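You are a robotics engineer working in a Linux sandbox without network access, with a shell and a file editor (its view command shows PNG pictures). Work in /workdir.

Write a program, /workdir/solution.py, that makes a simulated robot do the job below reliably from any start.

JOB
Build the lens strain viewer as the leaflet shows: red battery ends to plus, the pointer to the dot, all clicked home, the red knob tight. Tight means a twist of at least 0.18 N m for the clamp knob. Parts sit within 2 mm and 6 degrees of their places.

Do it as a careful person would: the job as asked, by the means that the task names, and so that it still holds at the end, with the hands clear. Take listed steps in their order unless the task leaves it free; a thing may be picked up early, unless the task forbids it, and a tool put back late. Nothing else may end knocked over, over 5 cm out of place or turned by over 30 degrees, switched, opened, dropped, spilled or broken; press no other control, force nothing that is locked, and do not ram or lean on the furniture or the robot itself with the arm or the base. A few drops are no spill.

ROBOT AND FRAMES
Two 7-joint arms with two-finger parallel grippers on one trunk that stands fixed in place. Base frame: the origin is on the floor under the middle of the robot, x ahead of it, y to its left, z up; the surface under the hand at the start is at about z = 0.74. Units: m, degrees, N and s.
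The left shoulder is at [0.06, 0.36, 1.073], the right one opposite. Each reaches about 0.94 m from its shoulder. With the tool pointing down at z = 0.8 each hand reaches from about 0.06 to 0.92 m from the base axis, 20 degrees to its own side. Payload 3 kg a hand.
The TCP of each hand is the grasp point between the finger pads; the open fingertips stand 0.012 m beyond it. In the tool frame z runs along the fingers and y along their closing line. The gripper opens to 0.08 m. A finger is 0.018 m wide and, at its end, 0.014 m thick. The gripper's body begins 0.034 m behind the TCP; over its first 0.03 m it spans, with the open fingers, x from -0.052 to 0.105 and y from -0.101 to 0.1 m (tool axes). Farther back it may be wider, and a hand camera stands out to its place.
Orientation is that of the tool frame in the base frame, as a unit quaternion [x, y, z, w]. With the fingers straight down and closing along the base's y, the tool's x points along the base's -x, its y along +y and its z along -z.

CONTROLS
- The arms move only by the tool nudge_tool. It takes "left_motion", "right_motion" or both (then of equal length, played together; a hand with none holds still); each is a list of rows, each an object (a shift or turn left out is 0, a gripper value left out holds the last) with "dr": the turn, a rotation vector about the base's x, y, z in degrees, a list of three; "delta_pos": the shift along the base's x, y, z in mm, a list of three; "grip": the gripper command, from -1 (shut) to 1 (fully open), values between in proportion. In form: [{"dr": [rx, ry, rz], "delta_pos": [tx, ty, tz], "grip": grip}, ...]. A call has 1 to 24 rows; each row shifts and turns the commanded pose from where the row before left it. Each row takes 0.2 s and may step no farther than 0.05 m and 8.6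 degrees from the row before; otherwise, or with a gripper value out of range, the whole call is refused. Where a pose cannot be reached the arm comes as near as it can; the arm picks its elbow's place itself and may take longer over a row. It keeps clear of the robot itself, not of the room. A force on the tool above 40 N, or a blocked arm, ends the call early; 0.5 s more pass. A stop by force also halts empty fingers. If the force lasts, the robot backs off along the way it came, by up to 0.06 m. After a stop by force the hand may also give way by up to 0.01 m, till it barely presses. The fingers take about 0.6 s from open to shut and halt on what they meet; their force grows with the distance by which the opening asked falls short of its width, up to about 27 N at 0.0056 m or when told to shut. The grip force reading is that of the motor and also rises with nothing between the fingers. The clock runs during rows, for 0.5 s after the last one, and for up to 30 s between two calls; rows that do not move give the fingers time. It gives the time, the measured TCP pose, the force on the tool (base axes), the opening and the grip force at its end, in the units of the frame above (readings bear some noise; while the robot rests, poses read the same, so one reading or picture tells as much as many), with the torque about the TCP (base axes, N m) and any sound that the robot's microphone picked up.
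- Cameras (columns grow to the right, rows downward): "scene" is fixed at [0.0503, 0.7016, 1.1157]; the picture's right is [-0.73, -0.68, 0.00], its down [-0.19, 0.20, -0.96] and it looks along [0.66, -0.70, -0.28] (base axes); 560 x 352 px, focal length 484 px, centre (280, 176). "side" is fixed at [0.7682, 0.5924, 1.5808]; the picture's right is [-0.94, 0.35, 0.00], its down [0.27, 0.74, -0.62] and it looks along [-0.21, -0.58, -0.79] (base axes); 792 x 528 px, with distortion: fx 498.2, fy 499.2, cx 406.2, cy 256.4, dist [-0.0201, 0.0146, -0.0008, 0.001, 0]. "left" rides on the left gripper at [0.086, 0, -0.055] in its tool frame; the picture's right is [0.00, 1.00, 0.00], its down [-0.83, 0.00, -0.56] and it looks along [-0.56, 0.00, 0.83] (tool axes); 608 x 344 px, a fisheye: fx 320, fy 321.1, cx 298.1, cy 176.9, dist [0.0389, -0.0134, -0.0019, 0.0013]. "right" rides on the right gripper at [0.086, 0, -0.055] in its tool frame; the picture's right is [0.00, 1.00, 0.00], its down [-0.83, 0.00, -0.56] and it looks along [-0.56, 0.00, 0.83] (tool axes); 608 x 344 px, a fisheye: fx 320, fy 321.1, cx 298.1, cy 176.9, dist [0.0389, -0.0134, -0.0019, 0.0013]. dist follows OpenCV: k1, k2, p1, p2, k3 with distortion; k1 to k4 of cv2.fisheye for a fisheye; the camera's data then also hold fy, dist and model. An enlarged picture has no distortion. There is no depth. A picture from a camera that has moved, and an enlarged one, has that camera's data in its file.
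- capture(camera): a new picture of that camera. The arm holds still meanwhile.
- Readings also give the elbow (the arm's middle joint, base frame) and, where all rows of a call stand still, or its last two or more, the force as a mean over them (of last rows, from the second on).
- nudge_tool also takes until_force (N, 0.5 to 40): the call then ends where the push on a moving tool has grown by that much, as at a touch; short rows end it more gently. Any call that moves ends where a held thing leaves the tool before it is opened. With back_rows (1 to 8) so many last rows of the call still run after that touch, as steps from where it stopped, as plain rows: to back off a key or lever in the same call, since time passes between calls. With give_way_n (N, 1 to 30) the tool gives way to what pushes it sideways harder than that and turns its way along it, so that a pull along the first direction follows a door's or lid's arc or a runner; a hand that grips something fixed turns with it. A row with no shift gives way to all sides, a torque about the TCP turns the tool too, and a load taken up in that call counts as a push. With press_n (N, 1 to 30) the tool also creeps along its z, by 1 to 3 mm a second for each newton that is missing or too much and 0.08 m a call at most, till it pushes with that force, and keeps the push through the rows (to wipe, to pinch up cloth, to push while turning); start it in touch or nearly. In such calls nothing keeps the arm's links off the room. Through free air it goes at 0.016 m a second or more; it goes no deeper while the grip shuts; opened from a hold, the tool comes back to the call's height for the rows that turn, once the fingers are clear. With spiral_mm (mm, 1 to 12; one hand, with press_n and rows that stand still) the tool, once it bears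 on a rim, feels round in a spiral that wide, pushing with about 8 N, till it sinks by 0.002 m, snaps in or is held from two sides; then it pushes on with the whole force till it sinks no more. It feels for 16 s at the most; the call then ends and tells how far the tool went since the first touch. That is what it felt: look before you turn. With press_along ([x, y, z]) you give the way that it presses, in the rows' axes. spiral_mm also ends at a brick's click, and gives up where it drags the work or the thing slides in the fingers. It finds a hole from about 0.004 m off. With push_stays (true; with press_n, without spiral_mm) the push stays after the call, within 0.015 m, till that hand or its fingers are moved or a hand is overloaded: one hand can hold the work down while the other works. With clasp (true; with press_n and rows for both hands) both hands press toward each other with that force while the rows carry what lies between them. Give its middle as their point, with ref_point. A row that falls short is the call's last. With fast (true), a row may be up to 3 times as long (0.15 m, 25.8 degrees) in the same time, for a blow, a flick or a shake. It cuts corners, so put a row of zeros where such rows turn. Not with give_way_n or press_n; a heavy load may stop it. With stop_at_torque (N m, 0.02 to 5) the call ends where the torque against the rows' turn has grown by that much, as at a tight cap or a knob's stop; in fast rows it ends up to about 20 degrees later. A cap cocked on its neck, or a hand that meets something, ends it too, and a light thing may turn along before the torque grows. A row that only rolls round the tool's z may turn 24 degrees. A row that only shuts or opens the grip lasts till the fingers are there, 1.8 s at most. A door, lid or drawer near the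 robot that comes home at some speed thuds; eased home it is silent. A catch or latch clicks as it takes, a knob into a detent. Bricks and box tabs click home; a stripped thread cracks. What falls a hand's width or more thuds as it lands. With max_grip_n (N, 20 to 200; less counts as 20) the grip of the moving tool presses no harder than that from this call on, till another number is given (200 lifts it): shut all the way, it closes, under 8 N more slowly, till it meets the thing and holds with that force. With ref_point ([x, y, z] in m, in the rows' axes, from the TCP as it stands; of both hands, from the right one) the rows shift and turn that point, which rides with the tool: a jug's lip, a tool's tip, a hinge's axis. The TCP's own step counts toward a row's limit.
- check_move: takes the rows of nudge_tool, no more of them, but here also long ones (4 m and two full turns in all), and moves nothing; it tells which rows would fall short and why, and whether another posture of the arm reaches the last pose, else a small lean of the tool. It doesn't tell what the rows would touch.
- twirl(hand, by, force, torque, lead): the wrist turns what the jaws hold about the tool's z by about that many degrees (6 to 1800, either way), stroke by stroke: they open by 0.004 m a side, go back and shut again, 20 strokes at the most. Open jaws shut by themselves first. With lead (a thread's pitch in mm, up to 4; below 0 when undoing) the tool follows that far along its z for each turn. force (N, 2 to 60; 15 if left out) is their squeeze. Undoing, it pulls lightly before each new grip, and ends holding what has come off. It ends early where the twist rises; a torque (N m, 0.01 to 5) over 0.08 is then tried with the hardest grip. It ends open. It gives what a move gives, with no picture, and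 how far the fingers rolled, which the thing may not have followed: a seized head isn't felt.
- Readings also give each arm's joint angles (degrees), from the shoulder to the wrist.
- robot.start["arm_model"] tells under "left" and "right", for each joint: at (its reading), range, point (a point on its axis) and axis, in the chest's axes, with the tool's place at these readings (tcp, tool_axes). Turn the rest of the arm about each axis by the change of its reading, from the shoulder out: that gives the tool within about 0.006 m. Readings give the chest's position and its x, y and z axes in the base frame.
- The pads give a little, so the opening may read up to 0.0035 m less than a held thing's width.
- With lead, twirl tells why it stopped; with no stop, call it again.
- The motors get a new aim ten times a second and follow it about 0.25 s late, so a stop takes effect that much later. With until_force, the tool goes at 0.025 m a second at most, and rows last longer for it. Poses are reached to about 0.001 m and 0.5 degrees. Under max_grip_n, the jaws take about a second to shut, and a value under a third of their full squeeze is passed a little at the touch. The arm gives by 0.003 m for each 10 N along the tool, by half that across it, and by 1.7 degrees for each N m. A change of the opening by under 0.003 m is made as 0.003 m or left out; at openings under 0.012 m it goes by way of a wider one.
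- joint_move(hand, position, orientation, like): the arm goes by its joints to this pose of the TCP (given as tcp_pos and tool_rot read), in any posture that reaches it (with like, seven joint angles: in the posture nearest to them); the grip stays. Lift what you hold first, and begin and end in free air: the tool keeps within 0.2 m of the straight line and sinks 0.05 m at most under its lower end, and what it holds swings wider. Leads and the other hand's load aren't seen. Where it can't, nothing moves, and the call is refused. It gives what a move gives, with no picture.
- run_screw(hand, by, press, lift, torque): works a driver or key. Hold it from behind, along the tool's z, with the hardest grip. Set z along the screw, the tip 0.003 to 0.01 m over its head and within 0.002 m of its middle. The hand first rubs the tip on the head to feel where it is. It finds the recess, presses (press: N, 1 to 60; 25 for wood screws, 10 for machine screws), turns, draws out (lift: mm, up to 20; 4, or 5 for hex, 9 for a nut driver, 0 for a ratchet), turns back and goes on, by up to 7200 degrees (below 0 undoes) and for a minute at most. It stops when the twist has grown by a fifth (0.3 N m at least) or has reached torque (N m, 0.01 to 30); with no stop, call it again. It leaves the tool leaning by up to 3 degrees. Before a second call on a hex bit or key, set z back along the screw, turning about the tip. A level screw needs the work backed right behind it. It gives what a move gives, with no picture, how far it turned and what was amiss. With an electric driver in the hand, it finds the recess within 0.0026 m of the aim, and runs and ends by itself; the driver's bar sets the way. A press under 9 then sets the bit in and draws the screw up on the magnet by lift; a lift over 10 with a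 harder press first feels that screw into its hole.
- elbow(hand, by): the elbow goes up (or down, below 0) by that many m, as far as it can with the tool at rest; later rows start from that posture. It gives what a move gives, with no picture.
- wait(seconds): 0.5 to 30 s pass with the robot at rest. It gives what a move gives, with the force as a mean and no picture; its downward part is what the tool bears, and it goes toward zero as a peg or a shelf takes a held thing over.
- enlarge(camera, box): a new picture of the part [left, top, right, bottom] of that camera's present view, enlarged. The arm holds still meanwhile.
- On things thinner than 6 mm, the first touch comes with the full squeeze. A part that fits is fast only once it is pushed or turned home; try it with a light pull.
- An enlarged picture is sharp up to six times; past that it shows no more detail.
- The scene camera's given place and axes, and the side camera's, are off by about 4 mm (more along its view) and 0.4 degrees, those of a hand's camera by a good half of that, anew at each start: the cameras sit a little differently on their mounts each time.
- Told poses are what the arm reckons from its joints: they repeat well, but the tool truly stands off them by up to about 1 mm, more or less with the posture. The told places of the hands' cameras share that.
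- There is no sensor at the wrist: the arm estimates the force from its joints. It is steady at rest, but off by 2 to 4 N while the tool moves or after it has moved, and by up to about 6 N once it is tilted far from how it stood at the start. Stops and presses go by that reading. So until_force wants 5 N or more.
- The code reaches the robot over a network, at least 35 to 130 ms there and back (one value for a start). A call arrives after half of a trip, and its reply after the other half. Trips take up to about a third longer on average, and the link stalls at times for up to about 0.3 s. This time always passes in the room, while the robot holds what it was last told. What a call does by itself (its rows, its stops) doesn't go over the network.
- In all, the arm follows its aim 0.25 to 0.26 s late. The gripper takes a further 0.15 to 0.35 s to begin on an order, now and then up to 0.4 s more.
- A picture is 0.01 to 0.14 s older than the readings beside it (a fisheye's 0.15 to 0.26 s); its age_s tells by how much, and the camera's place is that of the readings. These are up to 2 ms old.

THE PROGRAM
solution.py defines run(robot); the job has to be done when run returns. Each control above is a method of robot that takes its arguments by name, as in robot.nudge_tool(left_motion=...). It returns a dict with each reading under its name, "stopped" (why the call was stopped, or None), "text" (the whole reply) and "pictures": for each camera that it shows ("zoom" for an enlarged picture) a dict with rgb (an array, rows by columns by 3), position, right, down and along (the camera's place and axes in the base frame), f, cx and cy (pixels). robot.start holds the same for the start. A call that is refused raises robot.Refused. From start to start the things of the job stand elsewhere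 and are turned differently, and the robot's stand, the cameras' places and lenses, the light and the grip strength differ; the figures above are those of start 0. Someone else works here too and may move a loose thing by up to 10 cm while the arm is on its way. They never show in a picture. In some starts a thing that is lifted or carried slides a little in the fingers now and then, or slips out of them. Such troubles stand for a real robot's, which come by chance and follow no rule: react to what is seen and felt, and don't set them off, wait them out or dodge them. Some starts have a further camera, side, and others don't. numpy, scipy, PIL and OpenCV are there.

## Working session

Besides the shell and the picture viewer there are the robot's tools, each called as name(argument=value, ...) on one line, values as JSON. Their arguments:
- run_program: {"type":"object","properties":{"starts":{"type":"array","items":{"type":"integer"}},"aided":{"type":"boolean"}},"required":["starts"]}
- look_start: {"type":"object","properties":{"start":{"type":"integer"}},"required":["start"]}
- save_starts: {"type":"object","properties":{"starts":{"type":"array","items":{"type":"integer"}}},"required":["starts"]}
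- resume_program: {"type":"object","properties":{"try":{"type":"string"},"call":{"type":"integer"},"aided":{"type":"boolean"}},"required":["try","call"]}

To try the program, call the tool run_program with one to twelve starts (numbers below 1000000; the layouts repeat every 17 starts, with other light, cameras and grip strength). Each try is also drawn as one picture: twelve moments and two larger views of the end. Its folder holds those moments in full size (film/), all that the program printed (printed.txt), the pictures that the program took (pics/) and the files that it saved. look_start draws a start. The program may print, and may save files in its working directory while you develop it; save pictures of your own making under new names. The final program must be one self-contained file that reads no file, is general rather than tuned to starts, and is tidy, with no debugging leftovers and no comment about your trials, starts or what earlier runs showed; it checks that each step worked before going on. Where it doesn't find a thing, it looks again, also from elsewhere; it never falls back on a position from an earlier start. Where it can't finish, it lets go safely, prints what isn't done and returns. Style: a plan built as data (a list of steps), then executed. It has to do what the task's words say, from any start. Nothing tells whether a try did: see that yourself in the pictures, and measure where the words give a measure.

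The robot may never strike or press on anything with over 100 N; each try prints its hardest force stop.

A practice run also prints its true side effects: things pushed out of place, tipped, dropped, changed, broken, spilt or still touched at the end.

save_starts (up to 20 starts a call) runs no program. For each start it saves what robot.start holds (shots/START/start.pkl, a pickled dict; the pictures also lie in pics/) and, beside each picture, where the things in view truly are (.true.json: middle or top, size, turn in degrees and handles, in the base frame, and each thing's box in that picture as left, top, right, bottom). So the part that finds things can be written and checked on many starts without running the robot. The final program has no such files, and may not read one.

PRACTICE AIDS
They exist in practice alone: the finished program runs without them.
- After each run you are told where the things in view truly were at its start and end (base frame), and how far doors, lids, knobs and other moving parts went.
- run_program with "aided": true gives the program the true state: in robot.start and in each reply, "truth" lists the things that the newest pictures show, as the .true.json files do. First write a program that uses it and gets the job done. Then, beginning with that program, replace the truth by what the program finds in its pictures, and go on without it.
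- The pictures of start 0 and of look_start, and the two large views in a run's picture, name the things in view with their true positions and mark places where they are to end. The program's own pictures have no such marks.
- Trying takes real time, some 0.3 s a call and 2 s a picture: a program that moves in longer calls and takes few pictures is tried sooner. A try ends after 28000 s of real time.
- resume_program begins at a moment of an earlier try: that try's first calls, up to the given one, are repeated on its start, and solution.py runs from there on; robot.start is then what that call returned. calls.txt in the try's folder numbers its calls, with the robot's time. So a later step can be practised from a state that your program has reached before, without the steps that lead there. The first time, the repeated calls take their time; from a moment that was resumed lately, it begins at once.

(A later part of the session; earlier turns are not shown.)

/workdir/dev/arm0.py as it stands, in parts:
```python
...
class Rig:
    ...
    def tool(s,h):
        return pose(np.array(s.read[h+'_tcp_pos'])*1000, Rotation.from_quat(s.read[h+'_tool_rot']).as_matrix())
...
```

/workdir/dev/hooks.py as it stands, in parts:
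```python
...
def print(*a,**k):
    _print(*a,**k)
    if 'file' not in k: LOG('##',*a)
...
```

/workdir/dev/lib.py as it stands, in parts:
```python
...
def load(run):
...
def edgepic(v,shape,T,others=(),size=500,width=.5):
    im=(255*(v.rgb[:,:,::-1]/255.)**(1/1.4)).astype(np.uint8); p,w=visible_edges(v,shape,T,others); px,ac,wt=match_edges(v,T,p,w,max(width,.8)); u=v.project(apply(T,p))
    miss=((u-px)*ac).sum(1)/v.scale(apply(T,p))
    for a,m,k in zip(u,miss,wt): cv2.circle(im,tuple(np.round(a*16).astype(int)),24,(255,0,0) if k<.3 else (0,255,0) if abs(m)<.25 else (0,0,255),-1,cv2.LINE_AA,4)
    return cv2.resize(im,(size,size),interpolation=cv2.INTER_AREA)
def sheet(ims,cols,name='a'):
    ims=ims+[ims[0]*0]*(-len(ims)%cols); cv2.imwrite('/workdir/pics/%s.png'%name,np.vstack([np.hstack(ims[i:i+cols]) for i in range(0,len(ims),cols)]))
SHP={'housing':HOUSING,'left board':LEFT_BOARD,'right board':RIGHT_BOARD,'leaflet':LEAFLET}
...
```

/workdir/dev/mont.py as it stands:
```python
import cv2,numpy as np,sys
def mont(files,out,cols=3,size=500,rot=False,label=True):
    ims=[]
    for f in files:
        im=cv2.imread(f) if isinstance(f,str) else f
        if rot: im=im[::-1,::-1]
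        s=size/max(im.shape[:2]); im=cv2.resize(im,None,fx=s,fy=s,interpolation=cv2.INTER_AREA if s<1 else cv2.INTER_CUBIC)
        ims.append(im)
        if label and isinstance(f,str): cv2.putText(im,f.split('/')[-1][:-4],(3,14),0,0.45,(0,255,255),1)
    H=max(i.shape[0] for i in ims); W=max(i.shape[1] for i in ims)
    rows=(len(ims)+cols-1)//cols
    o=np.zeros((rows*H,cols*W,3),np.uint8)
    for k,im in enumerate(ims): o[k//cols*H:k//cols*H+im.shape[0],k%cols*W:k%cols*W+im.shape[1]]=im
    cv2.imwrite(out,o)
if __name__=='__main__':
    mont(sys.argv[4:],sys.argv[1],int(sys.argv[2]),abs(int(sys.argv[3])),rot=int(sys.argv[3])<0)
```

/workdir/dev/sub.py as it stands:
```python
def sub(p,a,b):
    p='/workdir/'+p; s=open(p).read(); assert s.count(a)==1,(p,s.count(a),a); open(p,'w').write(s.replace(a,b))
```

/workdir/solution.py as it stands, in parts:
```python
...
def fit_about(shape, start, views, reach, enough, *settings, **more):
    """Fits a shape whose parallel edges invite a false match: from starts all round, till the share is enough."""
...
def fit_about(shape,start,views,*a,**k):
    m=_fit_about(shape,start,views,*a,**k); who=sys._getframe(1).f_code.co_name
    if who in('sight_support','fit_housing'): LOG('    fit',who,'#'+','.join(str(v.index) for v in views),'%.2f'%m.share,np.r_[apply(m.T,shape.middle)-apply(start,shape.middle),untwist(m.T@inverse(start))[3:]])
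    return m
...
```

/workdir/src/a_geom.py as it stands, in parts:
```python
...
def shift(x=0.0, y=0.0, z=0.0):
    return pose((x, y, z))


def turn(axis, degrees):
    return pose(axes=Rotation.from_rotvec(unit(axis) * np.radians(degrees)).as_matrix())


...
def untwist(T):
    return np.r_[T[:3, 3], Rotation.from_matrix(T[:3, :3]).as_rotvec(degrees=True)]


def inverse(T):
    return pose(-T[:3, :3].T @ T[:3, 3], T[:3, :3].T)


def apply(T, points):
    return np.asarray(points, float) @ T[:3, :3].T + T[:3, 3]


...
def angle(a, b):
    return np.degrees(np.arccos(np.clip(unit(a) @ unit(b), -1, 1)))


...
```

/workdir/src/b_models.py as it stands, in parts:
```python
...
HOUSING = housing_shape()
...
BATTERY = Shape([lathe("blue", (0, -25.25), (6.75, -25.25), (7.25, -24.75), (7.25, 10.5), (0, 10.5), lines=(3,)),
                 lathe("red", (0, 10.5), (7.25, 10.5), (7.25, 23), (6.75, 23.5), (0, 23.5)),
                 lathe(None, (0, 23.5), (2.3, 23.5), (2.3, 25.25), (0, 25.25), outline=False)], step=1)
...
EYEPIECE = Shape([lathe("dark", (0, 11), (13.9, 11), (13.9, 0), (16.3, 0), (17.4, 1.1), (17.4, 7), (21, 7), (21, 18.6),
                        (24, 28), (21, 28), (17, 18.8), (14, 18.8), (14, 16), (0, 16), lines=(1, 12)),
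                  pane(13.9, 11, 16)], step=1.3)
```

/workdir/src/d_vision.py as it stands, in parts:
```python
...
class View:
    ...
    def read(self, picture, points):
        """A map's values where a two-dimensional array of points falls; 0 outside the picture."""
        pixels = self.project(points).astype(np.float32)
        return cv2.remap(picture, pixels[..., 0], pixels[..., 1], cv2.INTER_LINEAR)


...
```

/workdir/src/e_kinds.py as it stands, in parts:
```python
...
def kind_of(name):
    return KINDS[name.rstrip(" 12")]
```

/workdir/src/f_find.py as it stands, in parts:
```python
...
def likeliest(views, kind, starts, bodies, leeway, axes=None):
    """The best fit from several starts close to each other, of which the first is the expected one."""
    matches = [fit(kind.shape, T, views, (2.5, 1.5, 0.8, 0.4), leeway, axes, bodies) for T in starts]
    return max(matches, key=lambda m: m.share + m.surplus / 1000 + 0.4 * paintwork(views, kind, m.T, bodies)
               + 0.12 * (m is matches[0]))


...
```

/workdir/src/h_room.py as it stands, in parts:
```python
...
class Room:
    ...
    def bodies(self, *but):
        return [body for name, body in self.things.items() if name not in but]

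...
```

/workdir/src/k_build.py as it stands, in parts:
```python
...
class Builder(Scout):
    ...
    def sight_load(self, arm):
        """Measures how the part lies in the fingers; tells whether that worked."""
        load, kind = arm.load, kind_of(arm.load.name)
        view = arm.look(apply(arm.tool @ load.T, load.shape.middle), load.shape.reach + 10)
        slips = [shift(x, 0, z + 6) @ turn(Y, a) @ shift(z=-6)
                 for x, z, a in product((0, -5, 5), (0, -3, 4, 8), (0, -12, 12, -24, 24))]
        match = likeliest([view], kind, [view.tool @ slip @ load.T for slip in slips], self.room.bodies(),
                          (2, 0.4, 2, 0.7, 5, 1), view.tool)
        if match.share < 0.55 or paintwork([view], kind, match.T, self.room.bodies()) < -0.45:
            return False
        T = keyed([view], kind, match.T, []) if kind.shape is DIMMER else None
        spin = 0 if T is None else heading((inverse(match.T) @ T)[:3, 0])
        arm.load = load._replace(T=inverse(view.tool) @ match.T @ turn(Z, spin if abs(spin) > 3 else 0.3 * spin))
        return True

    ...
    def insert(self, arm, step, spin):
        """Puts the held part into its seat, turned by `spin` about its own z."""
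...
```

View /workdir/pics/a.png

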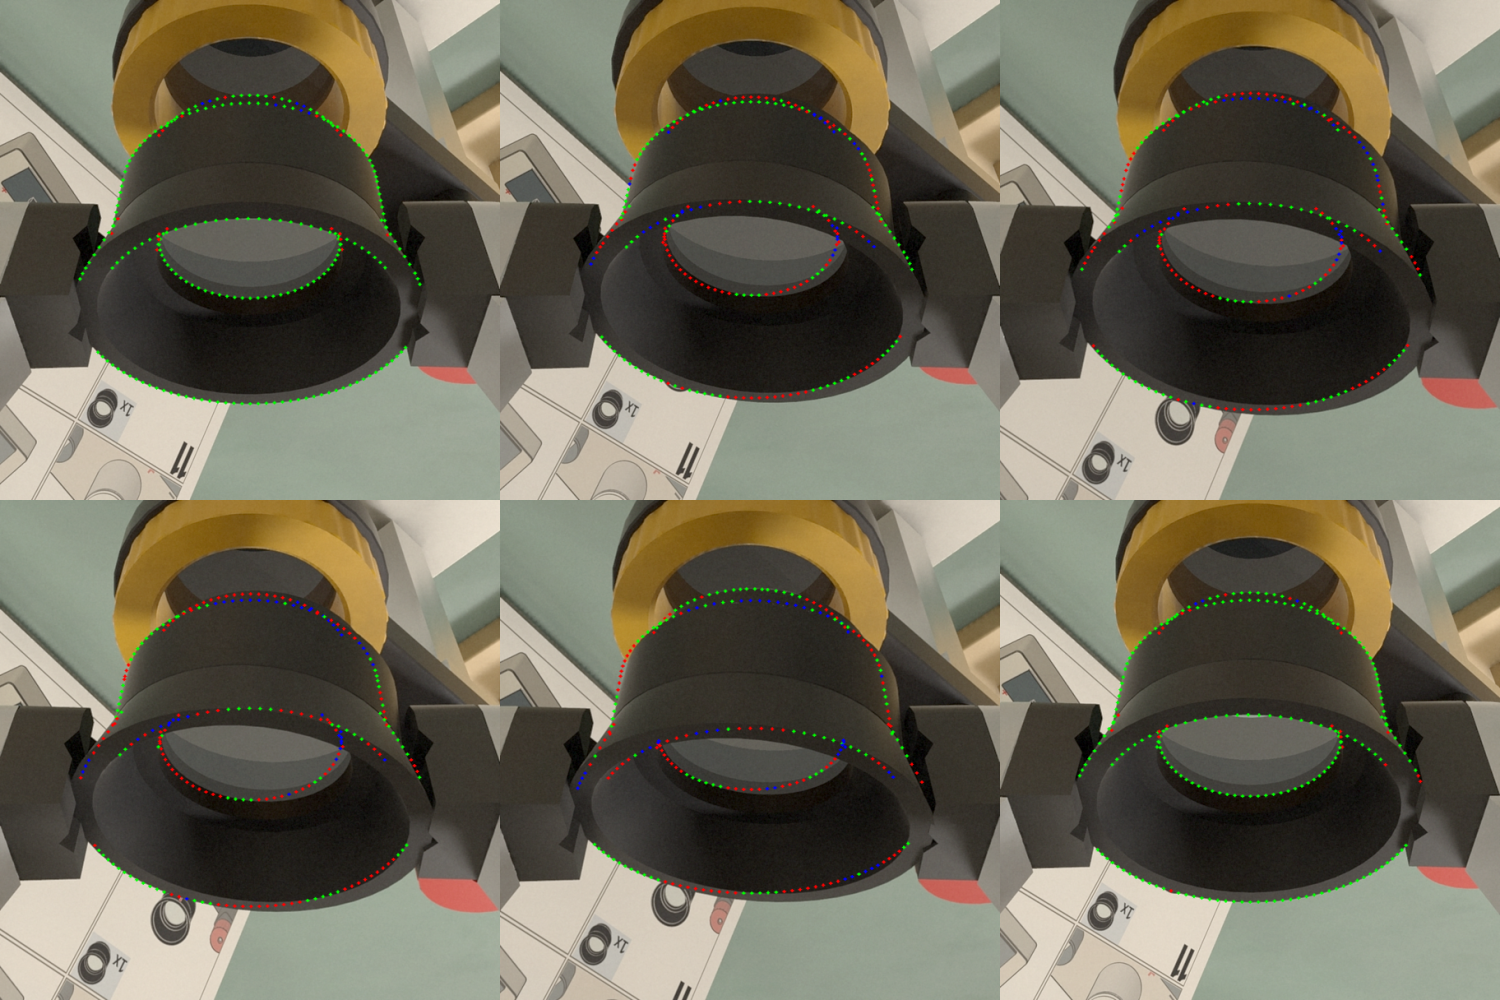

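```bash
cd /workdir && cat > dev/t84.py <<'E'
exec(open('/workdir/dev/lib.py').read())
import time
V=load('084_start1004'); k=kind_of('eyepiece'); L0=V[112].load[1]
for lee in(0.7,2,4):
  for rolls in((),(-6,6)):
    print('leeway',lee,rolls)
    for i in(111,114,118,121,130):
        v=V[i]; bodies=[(SHP.get(n) or kind_of(n).shape,T) for n,T in v.things.items()]
        slips=[shift(x,0,z+6)@turn(Y,a)@shift(z=-6) for x,z,a in product((0,-5,5),(0,-3,4,8),(0,-12,12,-24,24))]+[turn(X,a) for a in rolls]
        m=likeliest([v],k,[v.tool@s@L0 for s in slips],bodies,(2,.4,2,lee,5,1),v.tool); L=inverse(v.tool)@m.T
        print('  ',i,'%.2f'%m.share,np.degrees(L[:2,2]),[(np.array(t['centre'])*1000-apply(m.T,EYEPIECE.middle),t['tilt']) for t in v.truth if t['name']=='eyepiece'],'%.1f'%angle(m.T[:3,2],Z))
E
python dev/t84.py
```

```text
leeway 0.7 ()
   111 0.94 [ 0.05 -0.23] [(array([-1.21, -0.39,  0.05]), 0)] 0.0
   114 0.67 [ 3.62 -0.15] [(array([-4.21, -1.99,  4.08]), 4)] 3.6
   118 0.62 [ 1.69 -0.16] [(array([-3.87, -1.95,  4.64]), 7)] 1.9
   121 0.62 [ 9.23 -0.17] [(array([-6.69, -4.75,  9.2 ]), 9)] 7.2
   130 0.95 [ 0.22 -0.32] [(array([-0.76, -0.49,  1.04]), 0)] 0.2
leeway 0.7 (-6, 6)
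   111 0.94 [ 0.05 -0.23] [(array([-1.21, -0.39,  0.05]), 0)] 0.0
   114 0.89 [-0.28 -6.12] [(array([-0.73, -0.02,  0.53]), 4)] 5.8
   118 0.89 [-1.67 -6.07] [(array([-0.4 ,  0.  ,  0.64]), 7)] 8.0
   121 0.72 [-5.07 -6.07] [(array([-1.35, -1.19,  1.52]), 9)] 9.3
   130 0.95 [ 0.22 -0.32] [(array([-0.76, -0.49,  1.04]), 0)] 0.2
leeway 2 ()
   111 0.94 [ 0.04 -0.26] [(array([-1.21, -0.39,  0.05]), 0)] 0.0
   114 0.68 [ 3.63 -0.15] [(array([-4.22, -1.99,  4.09]), 4)] 3.7
   118 0.61 [ 1.74 -0.26] [(array([-3.88, -1.92,  4.63]), 7)] 1.9
   121 0.61 [ 9.24 -0.23] [(array([-6.72, -4.74,  9.21]), 9)] 7.2
   130 0.97 [ 0.22 -0.38] [(array([-0.77, -0.49,  1.04]), 0)] 0.2
leeway 2 (-6, 6)
   111 0.94 [ 0.04 -0.26] [(array([-1.21, -0.39,  0.05]), 0)] 0.0
   114 0.95 [-0.05 -4.89] [(array([-0.68, -0.06,  0.56]), 4)] 4.6
   118 0.92 [-1.72 -4.93] [(array([-0.3 ,  0.03,  0.51]), 7)] 7.2
   121 0.93 [-5.7  -4.99] [(array([-1.  , -0.68,  0.86]), 9)] 9.1
   130 0.97 [ 0.22 -0.38] [(array([-0.77, -0.49,  1.04]), 0)] 0.2
leeway 4 ()
   111 0.94 [ 0.04 -0.26] [(array([-1.21, -0.39,  0.05]), 0)] 0.0
   114 0.68 [ 3.62 -0.13] [(array([-4.21, -1.99,  4.08]), 4)] 3.6
   118 0.58 [-0.69 -2.48] [(array([-4.97, -2.24,  4.59]), 7)] 4.9
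   121 0.62 [ 9.23 -0.26] [(array([-6.72, -4.72,  9.2 ]), 9)] 7.2
   130 0.96 [ 0.22 -0.39] [(array([-0.77, -0.49,  1.04]), 0)] 0.2
leeway 4 (-6, 6)
   111 0.94 [ 0.04 -0.26] [(array([-1.21, -0.39,  0.05]), 0)] 0.0
   114 0.94 [-0.06 -4.78] [(array([-0.66, -0.03,  0.54]), 4)] 4.4
   118 0.92 [-1.73 -4.85] [(array([-0.29,  0.04,  0.5 ]), 7)] 7.1
   121 0.93 [-5.72 -4.91] [(array([-0.99, -0.66,  0.84]), 9)] 9.1
   130 0.96 [ 0.22 -0.39] [(array([-0.77, -0.49,  1.04]), 0)] 0.2
```

```bash
cd /workdir && python - <<'E'
import sys; sys.path.insert(0,'dev')
from sub import sub
sub('src/k_build.py','''        """Measures how the part lies in the fingers; tells whether that worked."""''','''        """Measures how the part lies in the fingers; tells whether that worked. Held by a thin rim, it may roll too."""''')
sub('src/k_build.py','''        match = likeliest([view], kind, [view.tool @ slip @ load.T for slip in slips], self.room.bodies(),
                          (2, 0.4, 2, 0.7, 5, 1), view.tool)
''','''        rolls = [turn(X, a) for a in (-5, 5) if load.shape is EYEPIECE]
        match = likeliest([view], kind, [view.tool @ slip @ load.T for slip in slips + rolls], self.room.bodies(),
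                          (2, 0.4, 2, 2 if rolls else 0.7, 5, 1), view.tool)
''')
E
sed -n 96,110p runs/084_start1004/log.txt | cut -c1-200; cat src/[a-y]_*.py | awk 'length>120'; for r in runs/084*; do echo $r; grep -E "spot" $r/log.txt | awk '{for(i=1;i<=NF;i++) if($i=="rating" && $(i+1)<1.45) print}' | cut -c1-170; grep -E "fit (sight|sits|fit_h)" $r/log.txt | awk '$6<0.68' | cut -c1-100; done
```

```text
[332 552]   inspect lamp #56,57 3s at [ 618. -256.  761.] tilt 32 yaw 31 | err [ 0.3  0.1 -0.8] true tilt 32 yaw 122
[332 552]   choose Building right 0s price 12 play 18 tilt 26>6 goal [660.   6. 786.] tilt 0
[337 562]     fit pick #58 0.98 [ 0.9 -0.2 -0.1  0.2 -0.3  0. ]
[337 562]     fit pick #58,56,57 0.91 [ 0.5 -0.4  0.1  0.3  0.5  0.4]
[346 574]   picked gap 25.1/26.0
[351 581]     fit fit_housing #59 0.99 [-0.1 -0.2  0.   0.  -0.  -0.1]
[354 584]     fit sight_load #60 1.00 [ 0.7 -0.1 -0.1  0.  -0.9  0. ]
[355 584]     fit sight_support #61 0.99 [-0.3  0.2 -0.   0.  -0.   0. ]
[359 592]   lower True height 5.6 off [0.3 0.5] [-0.4  1.6 -0.3]
[369 606]     ! nudge_tool ['heard: snap', 'stopped in row 4 (right hand): the force on the tool passed its limit at 40 N (the readings are from after the stop); the commanded pose is now the measured
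[370 607]   push True steps 9 moved [-0.3 -0.9 -5.6] max [ 2.7  3.5 18.5]
[374 611]     fit sits #62 1.00 [-0.2 -0.6 -0.2 -0.1 -0.6 -0. ]
[374 611]   confirmed at [660.   6. 789.] tilt 0 yaw -0 | err [ 0.8  0.6 -1. ] true tilt 0 yaw 90
[374 611] ## lamp: built in
[374 611] ===== diffuser cup real 726
runs/084_start1004
[52 74]   spot cover [20] #0.. 8s rating 1.38 at [468. 418. 749.] tilt 9 yaw 12 | err [ 0.2 -2.2 -8.1] true tilt 22 yaw -167
[52 74]   spot battery 2 [20] #0.. 12s rating 1.43 at [661. 478. 745.] tilt 90 yaw -56 | err [-0.   0.3 -1.5] true tilt 144 yaw -167
[52 74]   spot cover [48, 75, 102, 130] #0.. 34s rating 1.38 at [468. 418. 749.] tilt 9 yaw 12 | err [ 0.2 -2.2 -8.1] true tilt 22 yaw -167
[52 74]   spot battery 2 [48, 75, 102, 130] #0.. 18s rating 1.43 at [661. 478. 745.] tilt 90 yaw -56 | err [-0.   0.3 -1.5] true tilt 144 yaw -167
[76 162]     fit sight_load #19 0.58 [ 3.2 -3.2  0.5 17.4 17.4  0. ]
[200 349]     fit fit_housing #37 0.67 [-0.2  1.1 -0.  -0.   0.  -0.5]
[630 1122]     fit sight_load #114 0.67 [ 2.8  2.8 -3.9  2.5 -2.6  0. ]
[633 1127]     fit sight_load #115 0.66 [-0.2 -0.2  0.1 -0.1  0.1 -0. ]
[647 1144]     fit sight_load #118 0.65 [-0.   0.1 -0.2 -1.   1.  -0. ]
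[665 1164]     fit sight_load #121 0.65 [-1.7 -1.5  1.1 -4.8  4.6  0. ]
[668 1169]     fit sight_load #122 0.67 [-0.   0.1  0.1  0.2 -0.3  0. ]
runs/084_start1009
[52 72]   spot battery 2 [20] #0.. 14s rating 1.42 at [540. 376. 757.] tilt 90 yaw 43 | err [ 0.   0.5 -2.1] true tilt 0 yaw 134
[52 72]   spot battery 2 [48, 75, 102, 130] #0.. 18s rating 1.42 at [540. 376. 757.] tilt 90 yaw 43 | err [ 0.   0.5 -2.1] true tilt 0 yaw 134
runs/084_start1061
runs/084_start1070
[52 77]   spot battery 2 [20] #0.. 18s rating 1.37 at [467. 229. 756.] tilt 92 yaw -15 | err [ 0.4 -1.  -3.3] true tilt 0 yaw 159
[52 77]   spot lamp [20] #0.. 8s rating 1.40 at [ 755. -270.  751.] tilt 90 yaw -38 | err [ 0.8 -0.3 -1.9] true tilt 90 yaw -52
[52 77]   spot dimmer knob [20] #0.. 6s rating 1.41 at [ 463. -273.  750.] tilt 41 yaw -170 | err [ 0.8  0.4 -3. ] true tilt 44 yaw -158
[52 77]   spot battery 2 [48, 75, 102, 130] #0.. 24s rating 1.37 at [467. 229. 756.] tilt 92 yaw -15 | err [ 0.4 -1.  -3.3] true tilt 0 yaw 159
[52 77]   spot lamp [48, 75, 102, 130] #0.. 3s rating 1.40 at [ 755. -270.  751.] tilt 90 yaw -38 | err [ 0.8 -0.3 -1.9] true tilt 90 yaw -52
[52 77]   spot dimmer knob [48, 75, 102, 130] #0.. 22s rating 1.41 at [ 463. -273.  750.] tilt 41 yaw -170 | err [ 0.8  0.4 -3. ] true tilt 44 yaw -158
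[172 284]     fit fit_housing #33 0.61 [-0.   1.1  0.   0.  -0.  -0.4]
[491 735]     fit sits #87 0.62 [ 0.1 -0.6 -1.1  0.9  0.8  0.2]
runs/084_start1073
[52 79]   spot battery 2 [20] #0.. 15s rating 1.39 at [468. 323. 757.] tilt 90 yaw 85 | err [ 0.  -0.8 -2.2] true tilt 0 yaw -6
[52 79]   spot battery 2 [48, 75, 102, 130] #0.. 26s rating 1.39 at [468. 323. 757.] tilt 90 yaw 85 | err [ 0.  -0.8 -2.2] true tilt 0 yaw -6
[201 345]     fit fit_housing #37 0.61 [-0.6  0.6  0.   0.  -0.  -0.2]
runs/084_start283
[172 271]     fit fit_housing #33 0.64 [-0.4  1.3  0.  -0.  -0.  -0.4]
```

```bash
cd /workdir && sed -n 17,40p runs/084_start1004/log.txt | cut -c1-200; cat > dev/t84.py <<'E'
exec(open('/workdir/dev/lib.py').read())
V=load('084_start1004'); v=V[19]; ims=[edgepic(v,BATTERY,v.tool@v.load[1])]
for i,W in((37,V),(33,load('084_start1070'))):
    v=W[i]; ims.append(edgepic(v,HOUSING,v.things['housing'],[(SHP.get(n) or kind_of(n).shape,T) for n,T in v.things.items() if n!='housing']+[(kind_of(v.load[0]).shape,v.tool@v.load[1])])); print(v.tag)
sheet(ims,3)
E
python dev/t84.py
```

```text
[52 74] ===== battery 1 real 307
[62 120]   inspect battery 1 #16,17 1s at [612. 119. 747.] tilt 90 yaw -140 | err [0.2 0.3 0.1] true tilt 124 yaw -52
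[62 120]   choose Freeing left 23s price 46 play 18 tilt 0>0 goal [503. 108. 747.] tilt 90
[67 148]     fit pick #18 1.00 [-0.1  0.  -0.   0.2  0.2 -0.1]
[67 148]     fit pick #18,16,17 0.99 [-0.  -0.  -0.1  0.1  0.   0.1]
[71 156]   picked gap 13.9/35.7
[76 162]     fit sight_load #19 0.58 [ 3.2 -3.2  0.5 17.4 17.4  0. ]
[88 181]   inspect battery 1 #20,21 2s at [501. 109. 747.] tilt 90 yaw -127 | err [ 0.1 -0.4 -0.3] true tilt 135 yaw -45
[88 181]   choose Building left 1s price 9 play 18 tilt 0>0 goal [592. -23. 766.] tilt 90
[93 189]     fit pick #22 1.00 [ 0.1  0.  -0.4 -0.2 -0.2  0.1]
[93 189]     fit pick #22,20,21 0.99 [ 0.   0.  -0.1 -0.1 -0.1 -0. ]
[97 197]   picked gap 13.4/14.5
[101 200]     fit fit_housing #23 0.97 [-0.  -0.1  0.  -0.  -0.   0.2]
[104 204]     fit sight_load #24 1.00 [ 0.1  0.3  0.  -0.3 -0.   0.2]
[105 204]     fit sight_support #25 0.92 [-0.3  0.3  0.1 -0.  -0.  -0. ]
[115 218]   lower True height 4.9 off [ 0.1 -1.3] [ 1.   0.9 -0.2]
[120 225]     ! nudge_tool ['heard: snap']
[121 226]   push True steps 5 moved [-0.5  0.  -4.4] max [2.9 1.5 9.7]
[125 230]     fit sits #26 0.90 [-0.2 -0.4  1.3 -0.   0.   0.1]
[125 230]   confirmed at [592. -23. 766.] tilt 90 yaw 0 | err [ 0.1  0.7 -1.4] true tilt 134 yaw -90
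[125 230] ## battery 1: built in
[125 230] ===== battery 2 real 436
[133 245]   inspect battery 2 #27,28 1s at [660. 478. 747.] tilt 90 yaw -74 | err [-0.9 -0.1  0.2] true tilt 144 yaw -167
[133 245]   choose Building left 1s price 13 play 18 tilt 0>0 goal [592.  34. 766.] tilt 90
cover:approach
cover:approach
```

View /workdir/pics/a.png

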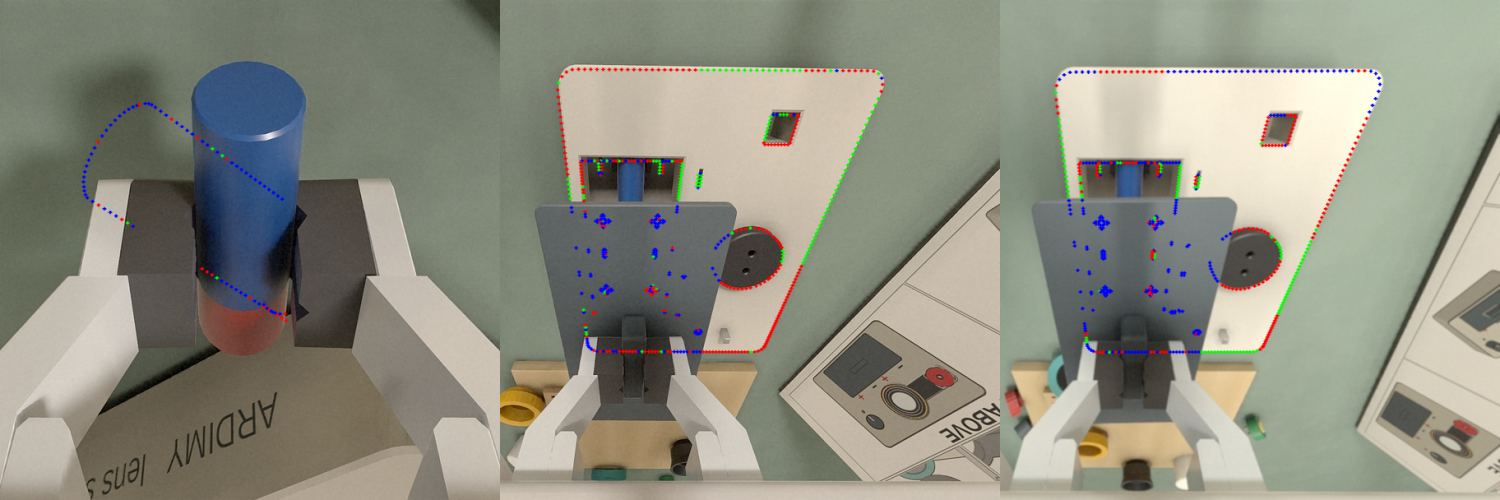

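```bash
cd /workdir && sed -n 1,260p src/a_geom.py
```

```text
"""Builds the lens strain viewer with two arms and their hand cameras.

Lengths are in mm and angles in degrees. A pose is a 4 x 4 matrix in the base frame.
"""
from collections import namedtuple
from dataclasses import dataclass
from itertools import islice, product

import cv2
import numpy as np
from scipy.ndimage import gaussian_filter1d
from scipy.optimize import least_squares
from scipy.spatial import KDTree
from scipy.spatial.transform import Rotation
from scipy.stats import theilslopes

X, Y, Z = np.eye(3)


# ---------------------------------------------------------------- poses

def unit(v):
    v = np.asarray(v, float)
    return v / (np.linalg.norm(v, axis=-1, keepdims=True) + 1e-12)


def pose(place=(0, 0, 0), axes=None):
    T = np.eye(4)
    T[:3, 3] = place
    if axes is not None:
        T[:3, :3] = axes
    return T


def shift(x=0.0, y=0.0, z=0.0):
    return pose((x, y, z))


def turn(axis, degrees):
    return pose(axes=Rotation.from_rotvec(unit(axis) * np.radians(degrees)).as_matrix())


def twist(v):
    """The pose for a shift v[:3] and a rotation vector v[3:6] in degrees."""
    return pose(v[:3], Rotation.from_rotvec(v[3:6], degrees=True).as_matrix())


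def untwist(T):
    return np.r_[T[:3, 3], Rotation.from_matrix(T[:3, :3]).as_rotvec(degrees=True)]


def inverse(T):
    return pose(-T[:3, :3].T @ T[:3, 3], T[:3, :3].T)


def apply(T, points):
    return np.asarray(points, float) @ T[:3, :3].T + T[:3, 3]


def frame(place, z, x=X):
    """The pose with the given z axis whose x axis lies nearest to x."""
    z = unit(z)
    x = np.asarray(x, float) - z * (z @ x)
    x = unit(x if np.linalg.norm(x) > 1e-6 else np.cross(z, Y if abs(z[1]) < 0.9 else X))
    return pose(place, np.c_[x, np.cross(z, x), z])


def angle(a, b):
    return np.degrees(np.arccos(np.clip(unit(a) @ unit(b), -1, 1)))


def heading(v):
    return np.degrees(np.arctan2(v[1], v[0]))


def wrap(degrees, period=360):
    return (degrees + period / 2) % period - period / 2


def apart(A, B):
    """The distance and the angle between two poses."""
    d = untwist(inverse(A) @ B)
    return np.linalg.norm(d[:3]), np.linalg.norm(d[3:])


def close_to(A, B, distance, tilt):
    """Whether two poses have their origins and their z axes that close together."""
    return np.linalg.norm(A[:3, 3] - B[:3, 3]) < distance and angle(A[:3, 2], B[:3, 2]) < tilt


def blend(A, B, share):
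    """The pose that share of the way from A to B."""
    axes = twist(untwist(inverse(A) @ B) * share)[:3, :3]
    return pose(A[:3, 3] + share * (B[:3, 3] - A[:3, 3]), A[:3, :3] @ axes)


# ---------------------------------------------------------------- shapes

class Solid:
    """A profile of (radius, z) points swept round an axis, or round a rectangle with the half sides `core`.

    The profile runs from the underside outward and up. `lines` numbers the points whose rings show
    as edges from any side; other rings count only where they bound the outline.
    """
    RIM = 16.0

    def __init__(self, profile, core=(0, 0), at=None, lines=(), outline=True, colour=None):
        self.profile, self.core = np.array(profile, float), np.array(core, float)
        self.at = np.eye(4) if at is None else at
        self.lines, self.outline, self.colour = lines, outline, colour
        self.back = inverse(self.at)
        self.grid = max(0.2, np.ptp(self.profile, axis=0).max() / 300)
        filled = self.profile.copy()
        filled[filled[:, 0] == 0, 0] = -self.core.min() - self.RIM - 1
        self.low = np.array([-self.core.min() - 1, filled[:, 1].min() - self.RIM])
        self.high = filled.max(0) + self.RIM
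        inside = np.zeros(np.ceil((self.high - self.low) / self.grid).astype(int)[::-1] + 1, np.uint8)
        cv2.fillPoly(inside, [np.round((filled - self.low) / self.grid).astype(np.int32)], 1)
        depth = cv2.distanceTransform(inside, cv2.DIST_L2, cv2.DIST_MASK_PRECISE)
        away = cv2.distanceTransform(1 - inside, cv2.DIST_L2, cv2.DIST_MASK_PRECISE)
        self.table = (away - np.maximum(depth - 1, 0)) * self.grid

    def distance(self, points):
        p = apply(self.back, points)
        u, v = np.abs(p[..., 0]) - self.core[0], np.abs(p[..., 1]) - self.core[1]
        r = np.hypot(np.maximum(u, 0), np.maximum(v, 0)) + np.minimum(np.maximum(u, v), 0)
        r0, z0 = np.minimum(r, self.high[0]), np.clip(p[..., 2], self.low[1], self.high[1])
        near = self.table[((z0 - self.low[1]) / self.grid + 0.5).astype(int),
                          ((r0 - self.low[0]) / self.grid + 0.5).astype(int)]
        return near + np.hypot(r - r0, p[..., 2] - z0)

    def ring(self, r, z, step):
        """Points round the solid at a profile point, with their outward directions."""
        count = 4 * max(1, int(round(np.pi * r / 2 / step)))
        a = (np.arange(count) + 0.5) * 2 * np.pi / count
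        out = np.c_[np.cos(a), np.sin(a)]
        base, outs = [np.sign(out) * self.core], [out]
        for k in (0, 1):
            n = int(round(2 * self.core[k] / step))
            along = ((np.arange(n) + 0.5) / max(n, 1) * 2 - 1) * self.core[k]
            for side in (-1, 1):
                base.append(np.outer(along, np.eye(2)[k]) + side * self.core[1 - k] * np.eye(2)[1 - k])
                outs.append(np.tile(side * np.eye(2)[1 - k], (n, 1)))
        out = np.concatenate(outs)
        return np.c_[np.concatenate(base) + r * out, np.full(len(out), z)], np.c_[out, np.zeros(len(out))]

    def surface(self, step):
        points = [self.profile[-1:]]
        for a, b in zip(self.profile[:-1], self.profile[1:]):
            points.append(np.linspace(a, b, int(np.ceil(np.linalg.norm(b - a) / step)), endpoint=False))
        return apply(self.at, np.concatenate([self.ring(r, z, step)[0] for r, z in np.concatenate(points)]))

    def pieces(self):
        """Point sets whose convex hulls together cover the solid."""
        rising = [(a, b) for a, b in zip(self.profile[:-1], self.profile[1:]) if b[1] - a[1] > 0.5]
        a = (np.arange(20) + 0.5) * np.pi / 10
        out = np.c_[np.cos(a), np.sin(a)]
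        rings = [[np.c_[np.sign(out) * self.core + r * out, np.full(20, z)] for r, z in ends] for ends in rising]
        return [apply(self.at, np.concatenate(pair)) for pair in rings]

    def edges(self, eye, step):
        """Points and directions of the edges that would show to an eye if nothing were in the way."""
        eye = apply(self.back, eye)
        run = np.diff(self.profile, axis=0)
        normal = unit(np.c_[run[:, 1], -run[:, 0]])
        points, ways = [np.zeros((0, 3))], [np.zeros((0, 3))]
        for k, (r, z) in enumerate(self.profile[1:-1], 1):
            convex = run[k - 1, 0] * run[k, 1] > run[k - 1, 1] * run[k, 0]
            if k not in self.lines and not (convex and self.outline):
                continue
            p, out = self.ring(r, z, step)
            front = [((eye - p) * (n[0] * out + n[1] * Z)).sum(1) > 0 for n in normal[k - 1:k + 1]]
            keep = front[0] | front[1] if k in self.lines else front[0] != front[1]
            points.append(p[keep])
            ways.append(np.cross(Z, out[keep]))
        corners = {(a * self.core[0], b * self.core[1]) for a in (-1, 1) for b in (-1, 1)}
        for (r, z), d, n in zip(self.profile, run, normal):
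            count = int(np.linalg.norm(d) / step + 0.3)
            if n[0] < 0.2 or count == 0 or not self.outline:
                continue
            for corner in map(np.array, corners):
                e = eye[:2] - corner
                cosine = (r - n[1] * (eye[2] - z) / n[0]) / (np.linalg.norm(e) + 1e-9)
                for side in (-1, 1) if abs(cosine) < 1 else ():
                    a = np.arctan2(e[1], e[0]) + side * np.arccos(cosine)
                    out = np.array([np.cos(a), np.sin(a)])
                    if (out * corner >= 0).all():
                        way = np.r_[d[0] * out, d[1]]
                        points.append(np.r_[corner + r * out, z] + np.outer((np.arange(count) + 0.5) / count, way))
                        ways.append(np.tile(unit(way), (count, 1)))
        return apply(self.at, np.concatenate(points)), np.concatenate(ways) @ self.at[:3, :3].T


def block(half_x, half_y, low, high, at=None, round_by=0.2, **more):
    return Solid([(0, low), (round_by, low), (round_by, high), (0, high)],
                 (half_x - round_by, half_y - round_by), at, **more)


class Shape:
    """Solids, less the hollows `cuts`, with the closed outlines `marks` drawn on them."""

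    def __init__(self, solids, cuts=(), marks=(), step=1.5):
        self.solids, self.cuts, self.step = solids, cuts, step
        self.points = np.concatenate([s.surface(2 * step) for s in solids])
        self.middle = (self.points.min(0) + self.points.max(0)) / 2
        self.reach = np.linalg.norm(self.points - self.middle, axis=1).max()
        self.pieces = [(s.colour, piece) for s in solids for piece in s.pieces()]
        points, ways = [np.zeros((0, 3))], [np.zeros((0, 3))]
        for corners in marks:
            for a, b in zip(corners, np.roll(corners, -1, 0)):
                count = max(1, int(np.linalg.norm(b - a) / min(step, 1.5)))
                points.append(a + np.outer((np.arange(count) + 0.5) / count, b - a))
                ways.append(np.tile(unit(b - a), (count, 1)))
        self.marks = np.concatenate(points), np.concatenate(ways)

    def distance(self, points):
        d = np.min([s.distance(points) for s in self.solids], 0)
        for cut in self.cuts:
            d = np.maximum(d, -cut.distance(points))
        return d

    def edges(self, eye):
        found = [s.edges(eye, self.step) for s in self.solids] + [self.marks]
        return np.concatenate([f[0] for f in found]), np.concatenate([f[1] for f in found])


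def clearance(points, bodies, limit=50.0):
    """How far each point is from the nearest of the (shape, pose) bodies, up to the limit."""
    d = np.full(points.shape[:-1], float(limit))
    for shape, T in bodies:
        near = ((points - apply(T, shape.middle)) ** 2).sum(-1) < (shape.reach + limit) ** 2
        if near.any():
            d[near] = np.minimum(d[near], shape.distance(apply(inverse(T), points[near])))
    return d


def in_sight(points, eye, bodies, margin=-0.25):
    """Which points no body hides from the eye."""
    steps = np.r_[0.6, 1.2, 2, 3, 4.5, np.arange(6, 36, 2.0), np.arange(36, 180, 5.0)]
    steps = steps[steps < np.linalg.norm(eye - points, axis=1).min(initial=999) - 40]
    rays = points[:, None] + steps[:, None] * unit(eye - points)[:, None]
    return clearance(rays, bodies, 5).min(1, initial=5) > margin


def mark(corners, x, y, z):
    return np.c_[np.array(corners, float), np.zeros(len(corners))] + (x, y, z)


def bar(half_x, half_y):
    return [(-half_x, -half_y), (half_x, -half_y), (half_x, half_y), (-half_x, half_y)]


def cross(arm, half):
    quarter = np.array([(arm, -half), (arm, half), (half, half)])
    return np.concatenate([quarter @ turn(Z, a)[:2, :2].T for a in (0, 90, 180, 270)])


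def disc(radius):
    a = np.linspace(0, 2 * np.pi, 16, endpoint=False)
    return radius * np.c_[np.cos(a), np.sin(a)]
```

```bash
cd /workdir && python - <<'E'
import sys; sys.path.insert(0,'dev')
from sub import sub
sub('src/a_geom.py','np.arange(6, 36, 2.0), np.arange(36, 180, 5.0)]','np.arange(6, 36, 2.0), np.arange(36, 111, 2.5), np.arange(111, 180, 5.0)]')
E
cat > dev/t84.py <<'E'
exec(open('/workdir/dev/lib.py').read())
for i,r in((37,'1004'),(33,'1070'),(37,'1073'),(33,'283')):
    v=load('084_start'+r)[i]; o=[(SHP.get(n) or kind_of(n).shape,T) for n,T in v.things.items() if n!='housing']+[(kind_of(v.load[0]).shape,v.tool@v.load[1])]
    m=fit_about(HOUSING,v.things['housing'],[v],5,.8,(5,3,1.5,.8,.4),(5,5,.05,.01,.01,3),others=o); print(r,m.share,untwist(inverse(v.things['housing'])@m.T))
E
python dev/t84.py; cat src/[a-y]_*.py > solution.py; awk 'length>120' solution.py; python -c "import solution" && cp solution.py dev/old/solution_085.py && rm -rf dev/old/src_085 && cp -r src dev/old/src_085; python -m pyflakes solution.py 2>&1 | head -3
```

```text
1004 0.77428544 [-0.21  1.11 -0.01 -0.    0.   -0.49]
1070 0.7185513 [-0.01  1.1   0.01 -0.   -0.   -0.41]
1073 0.7340725 [-0.55  0.61  0.    0.   -0.   -0.22]
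283 0.76188123 [-0.4   1.33  0.01 -0.   -0.   -0.44]
python3.13: No module named pyflakes
```

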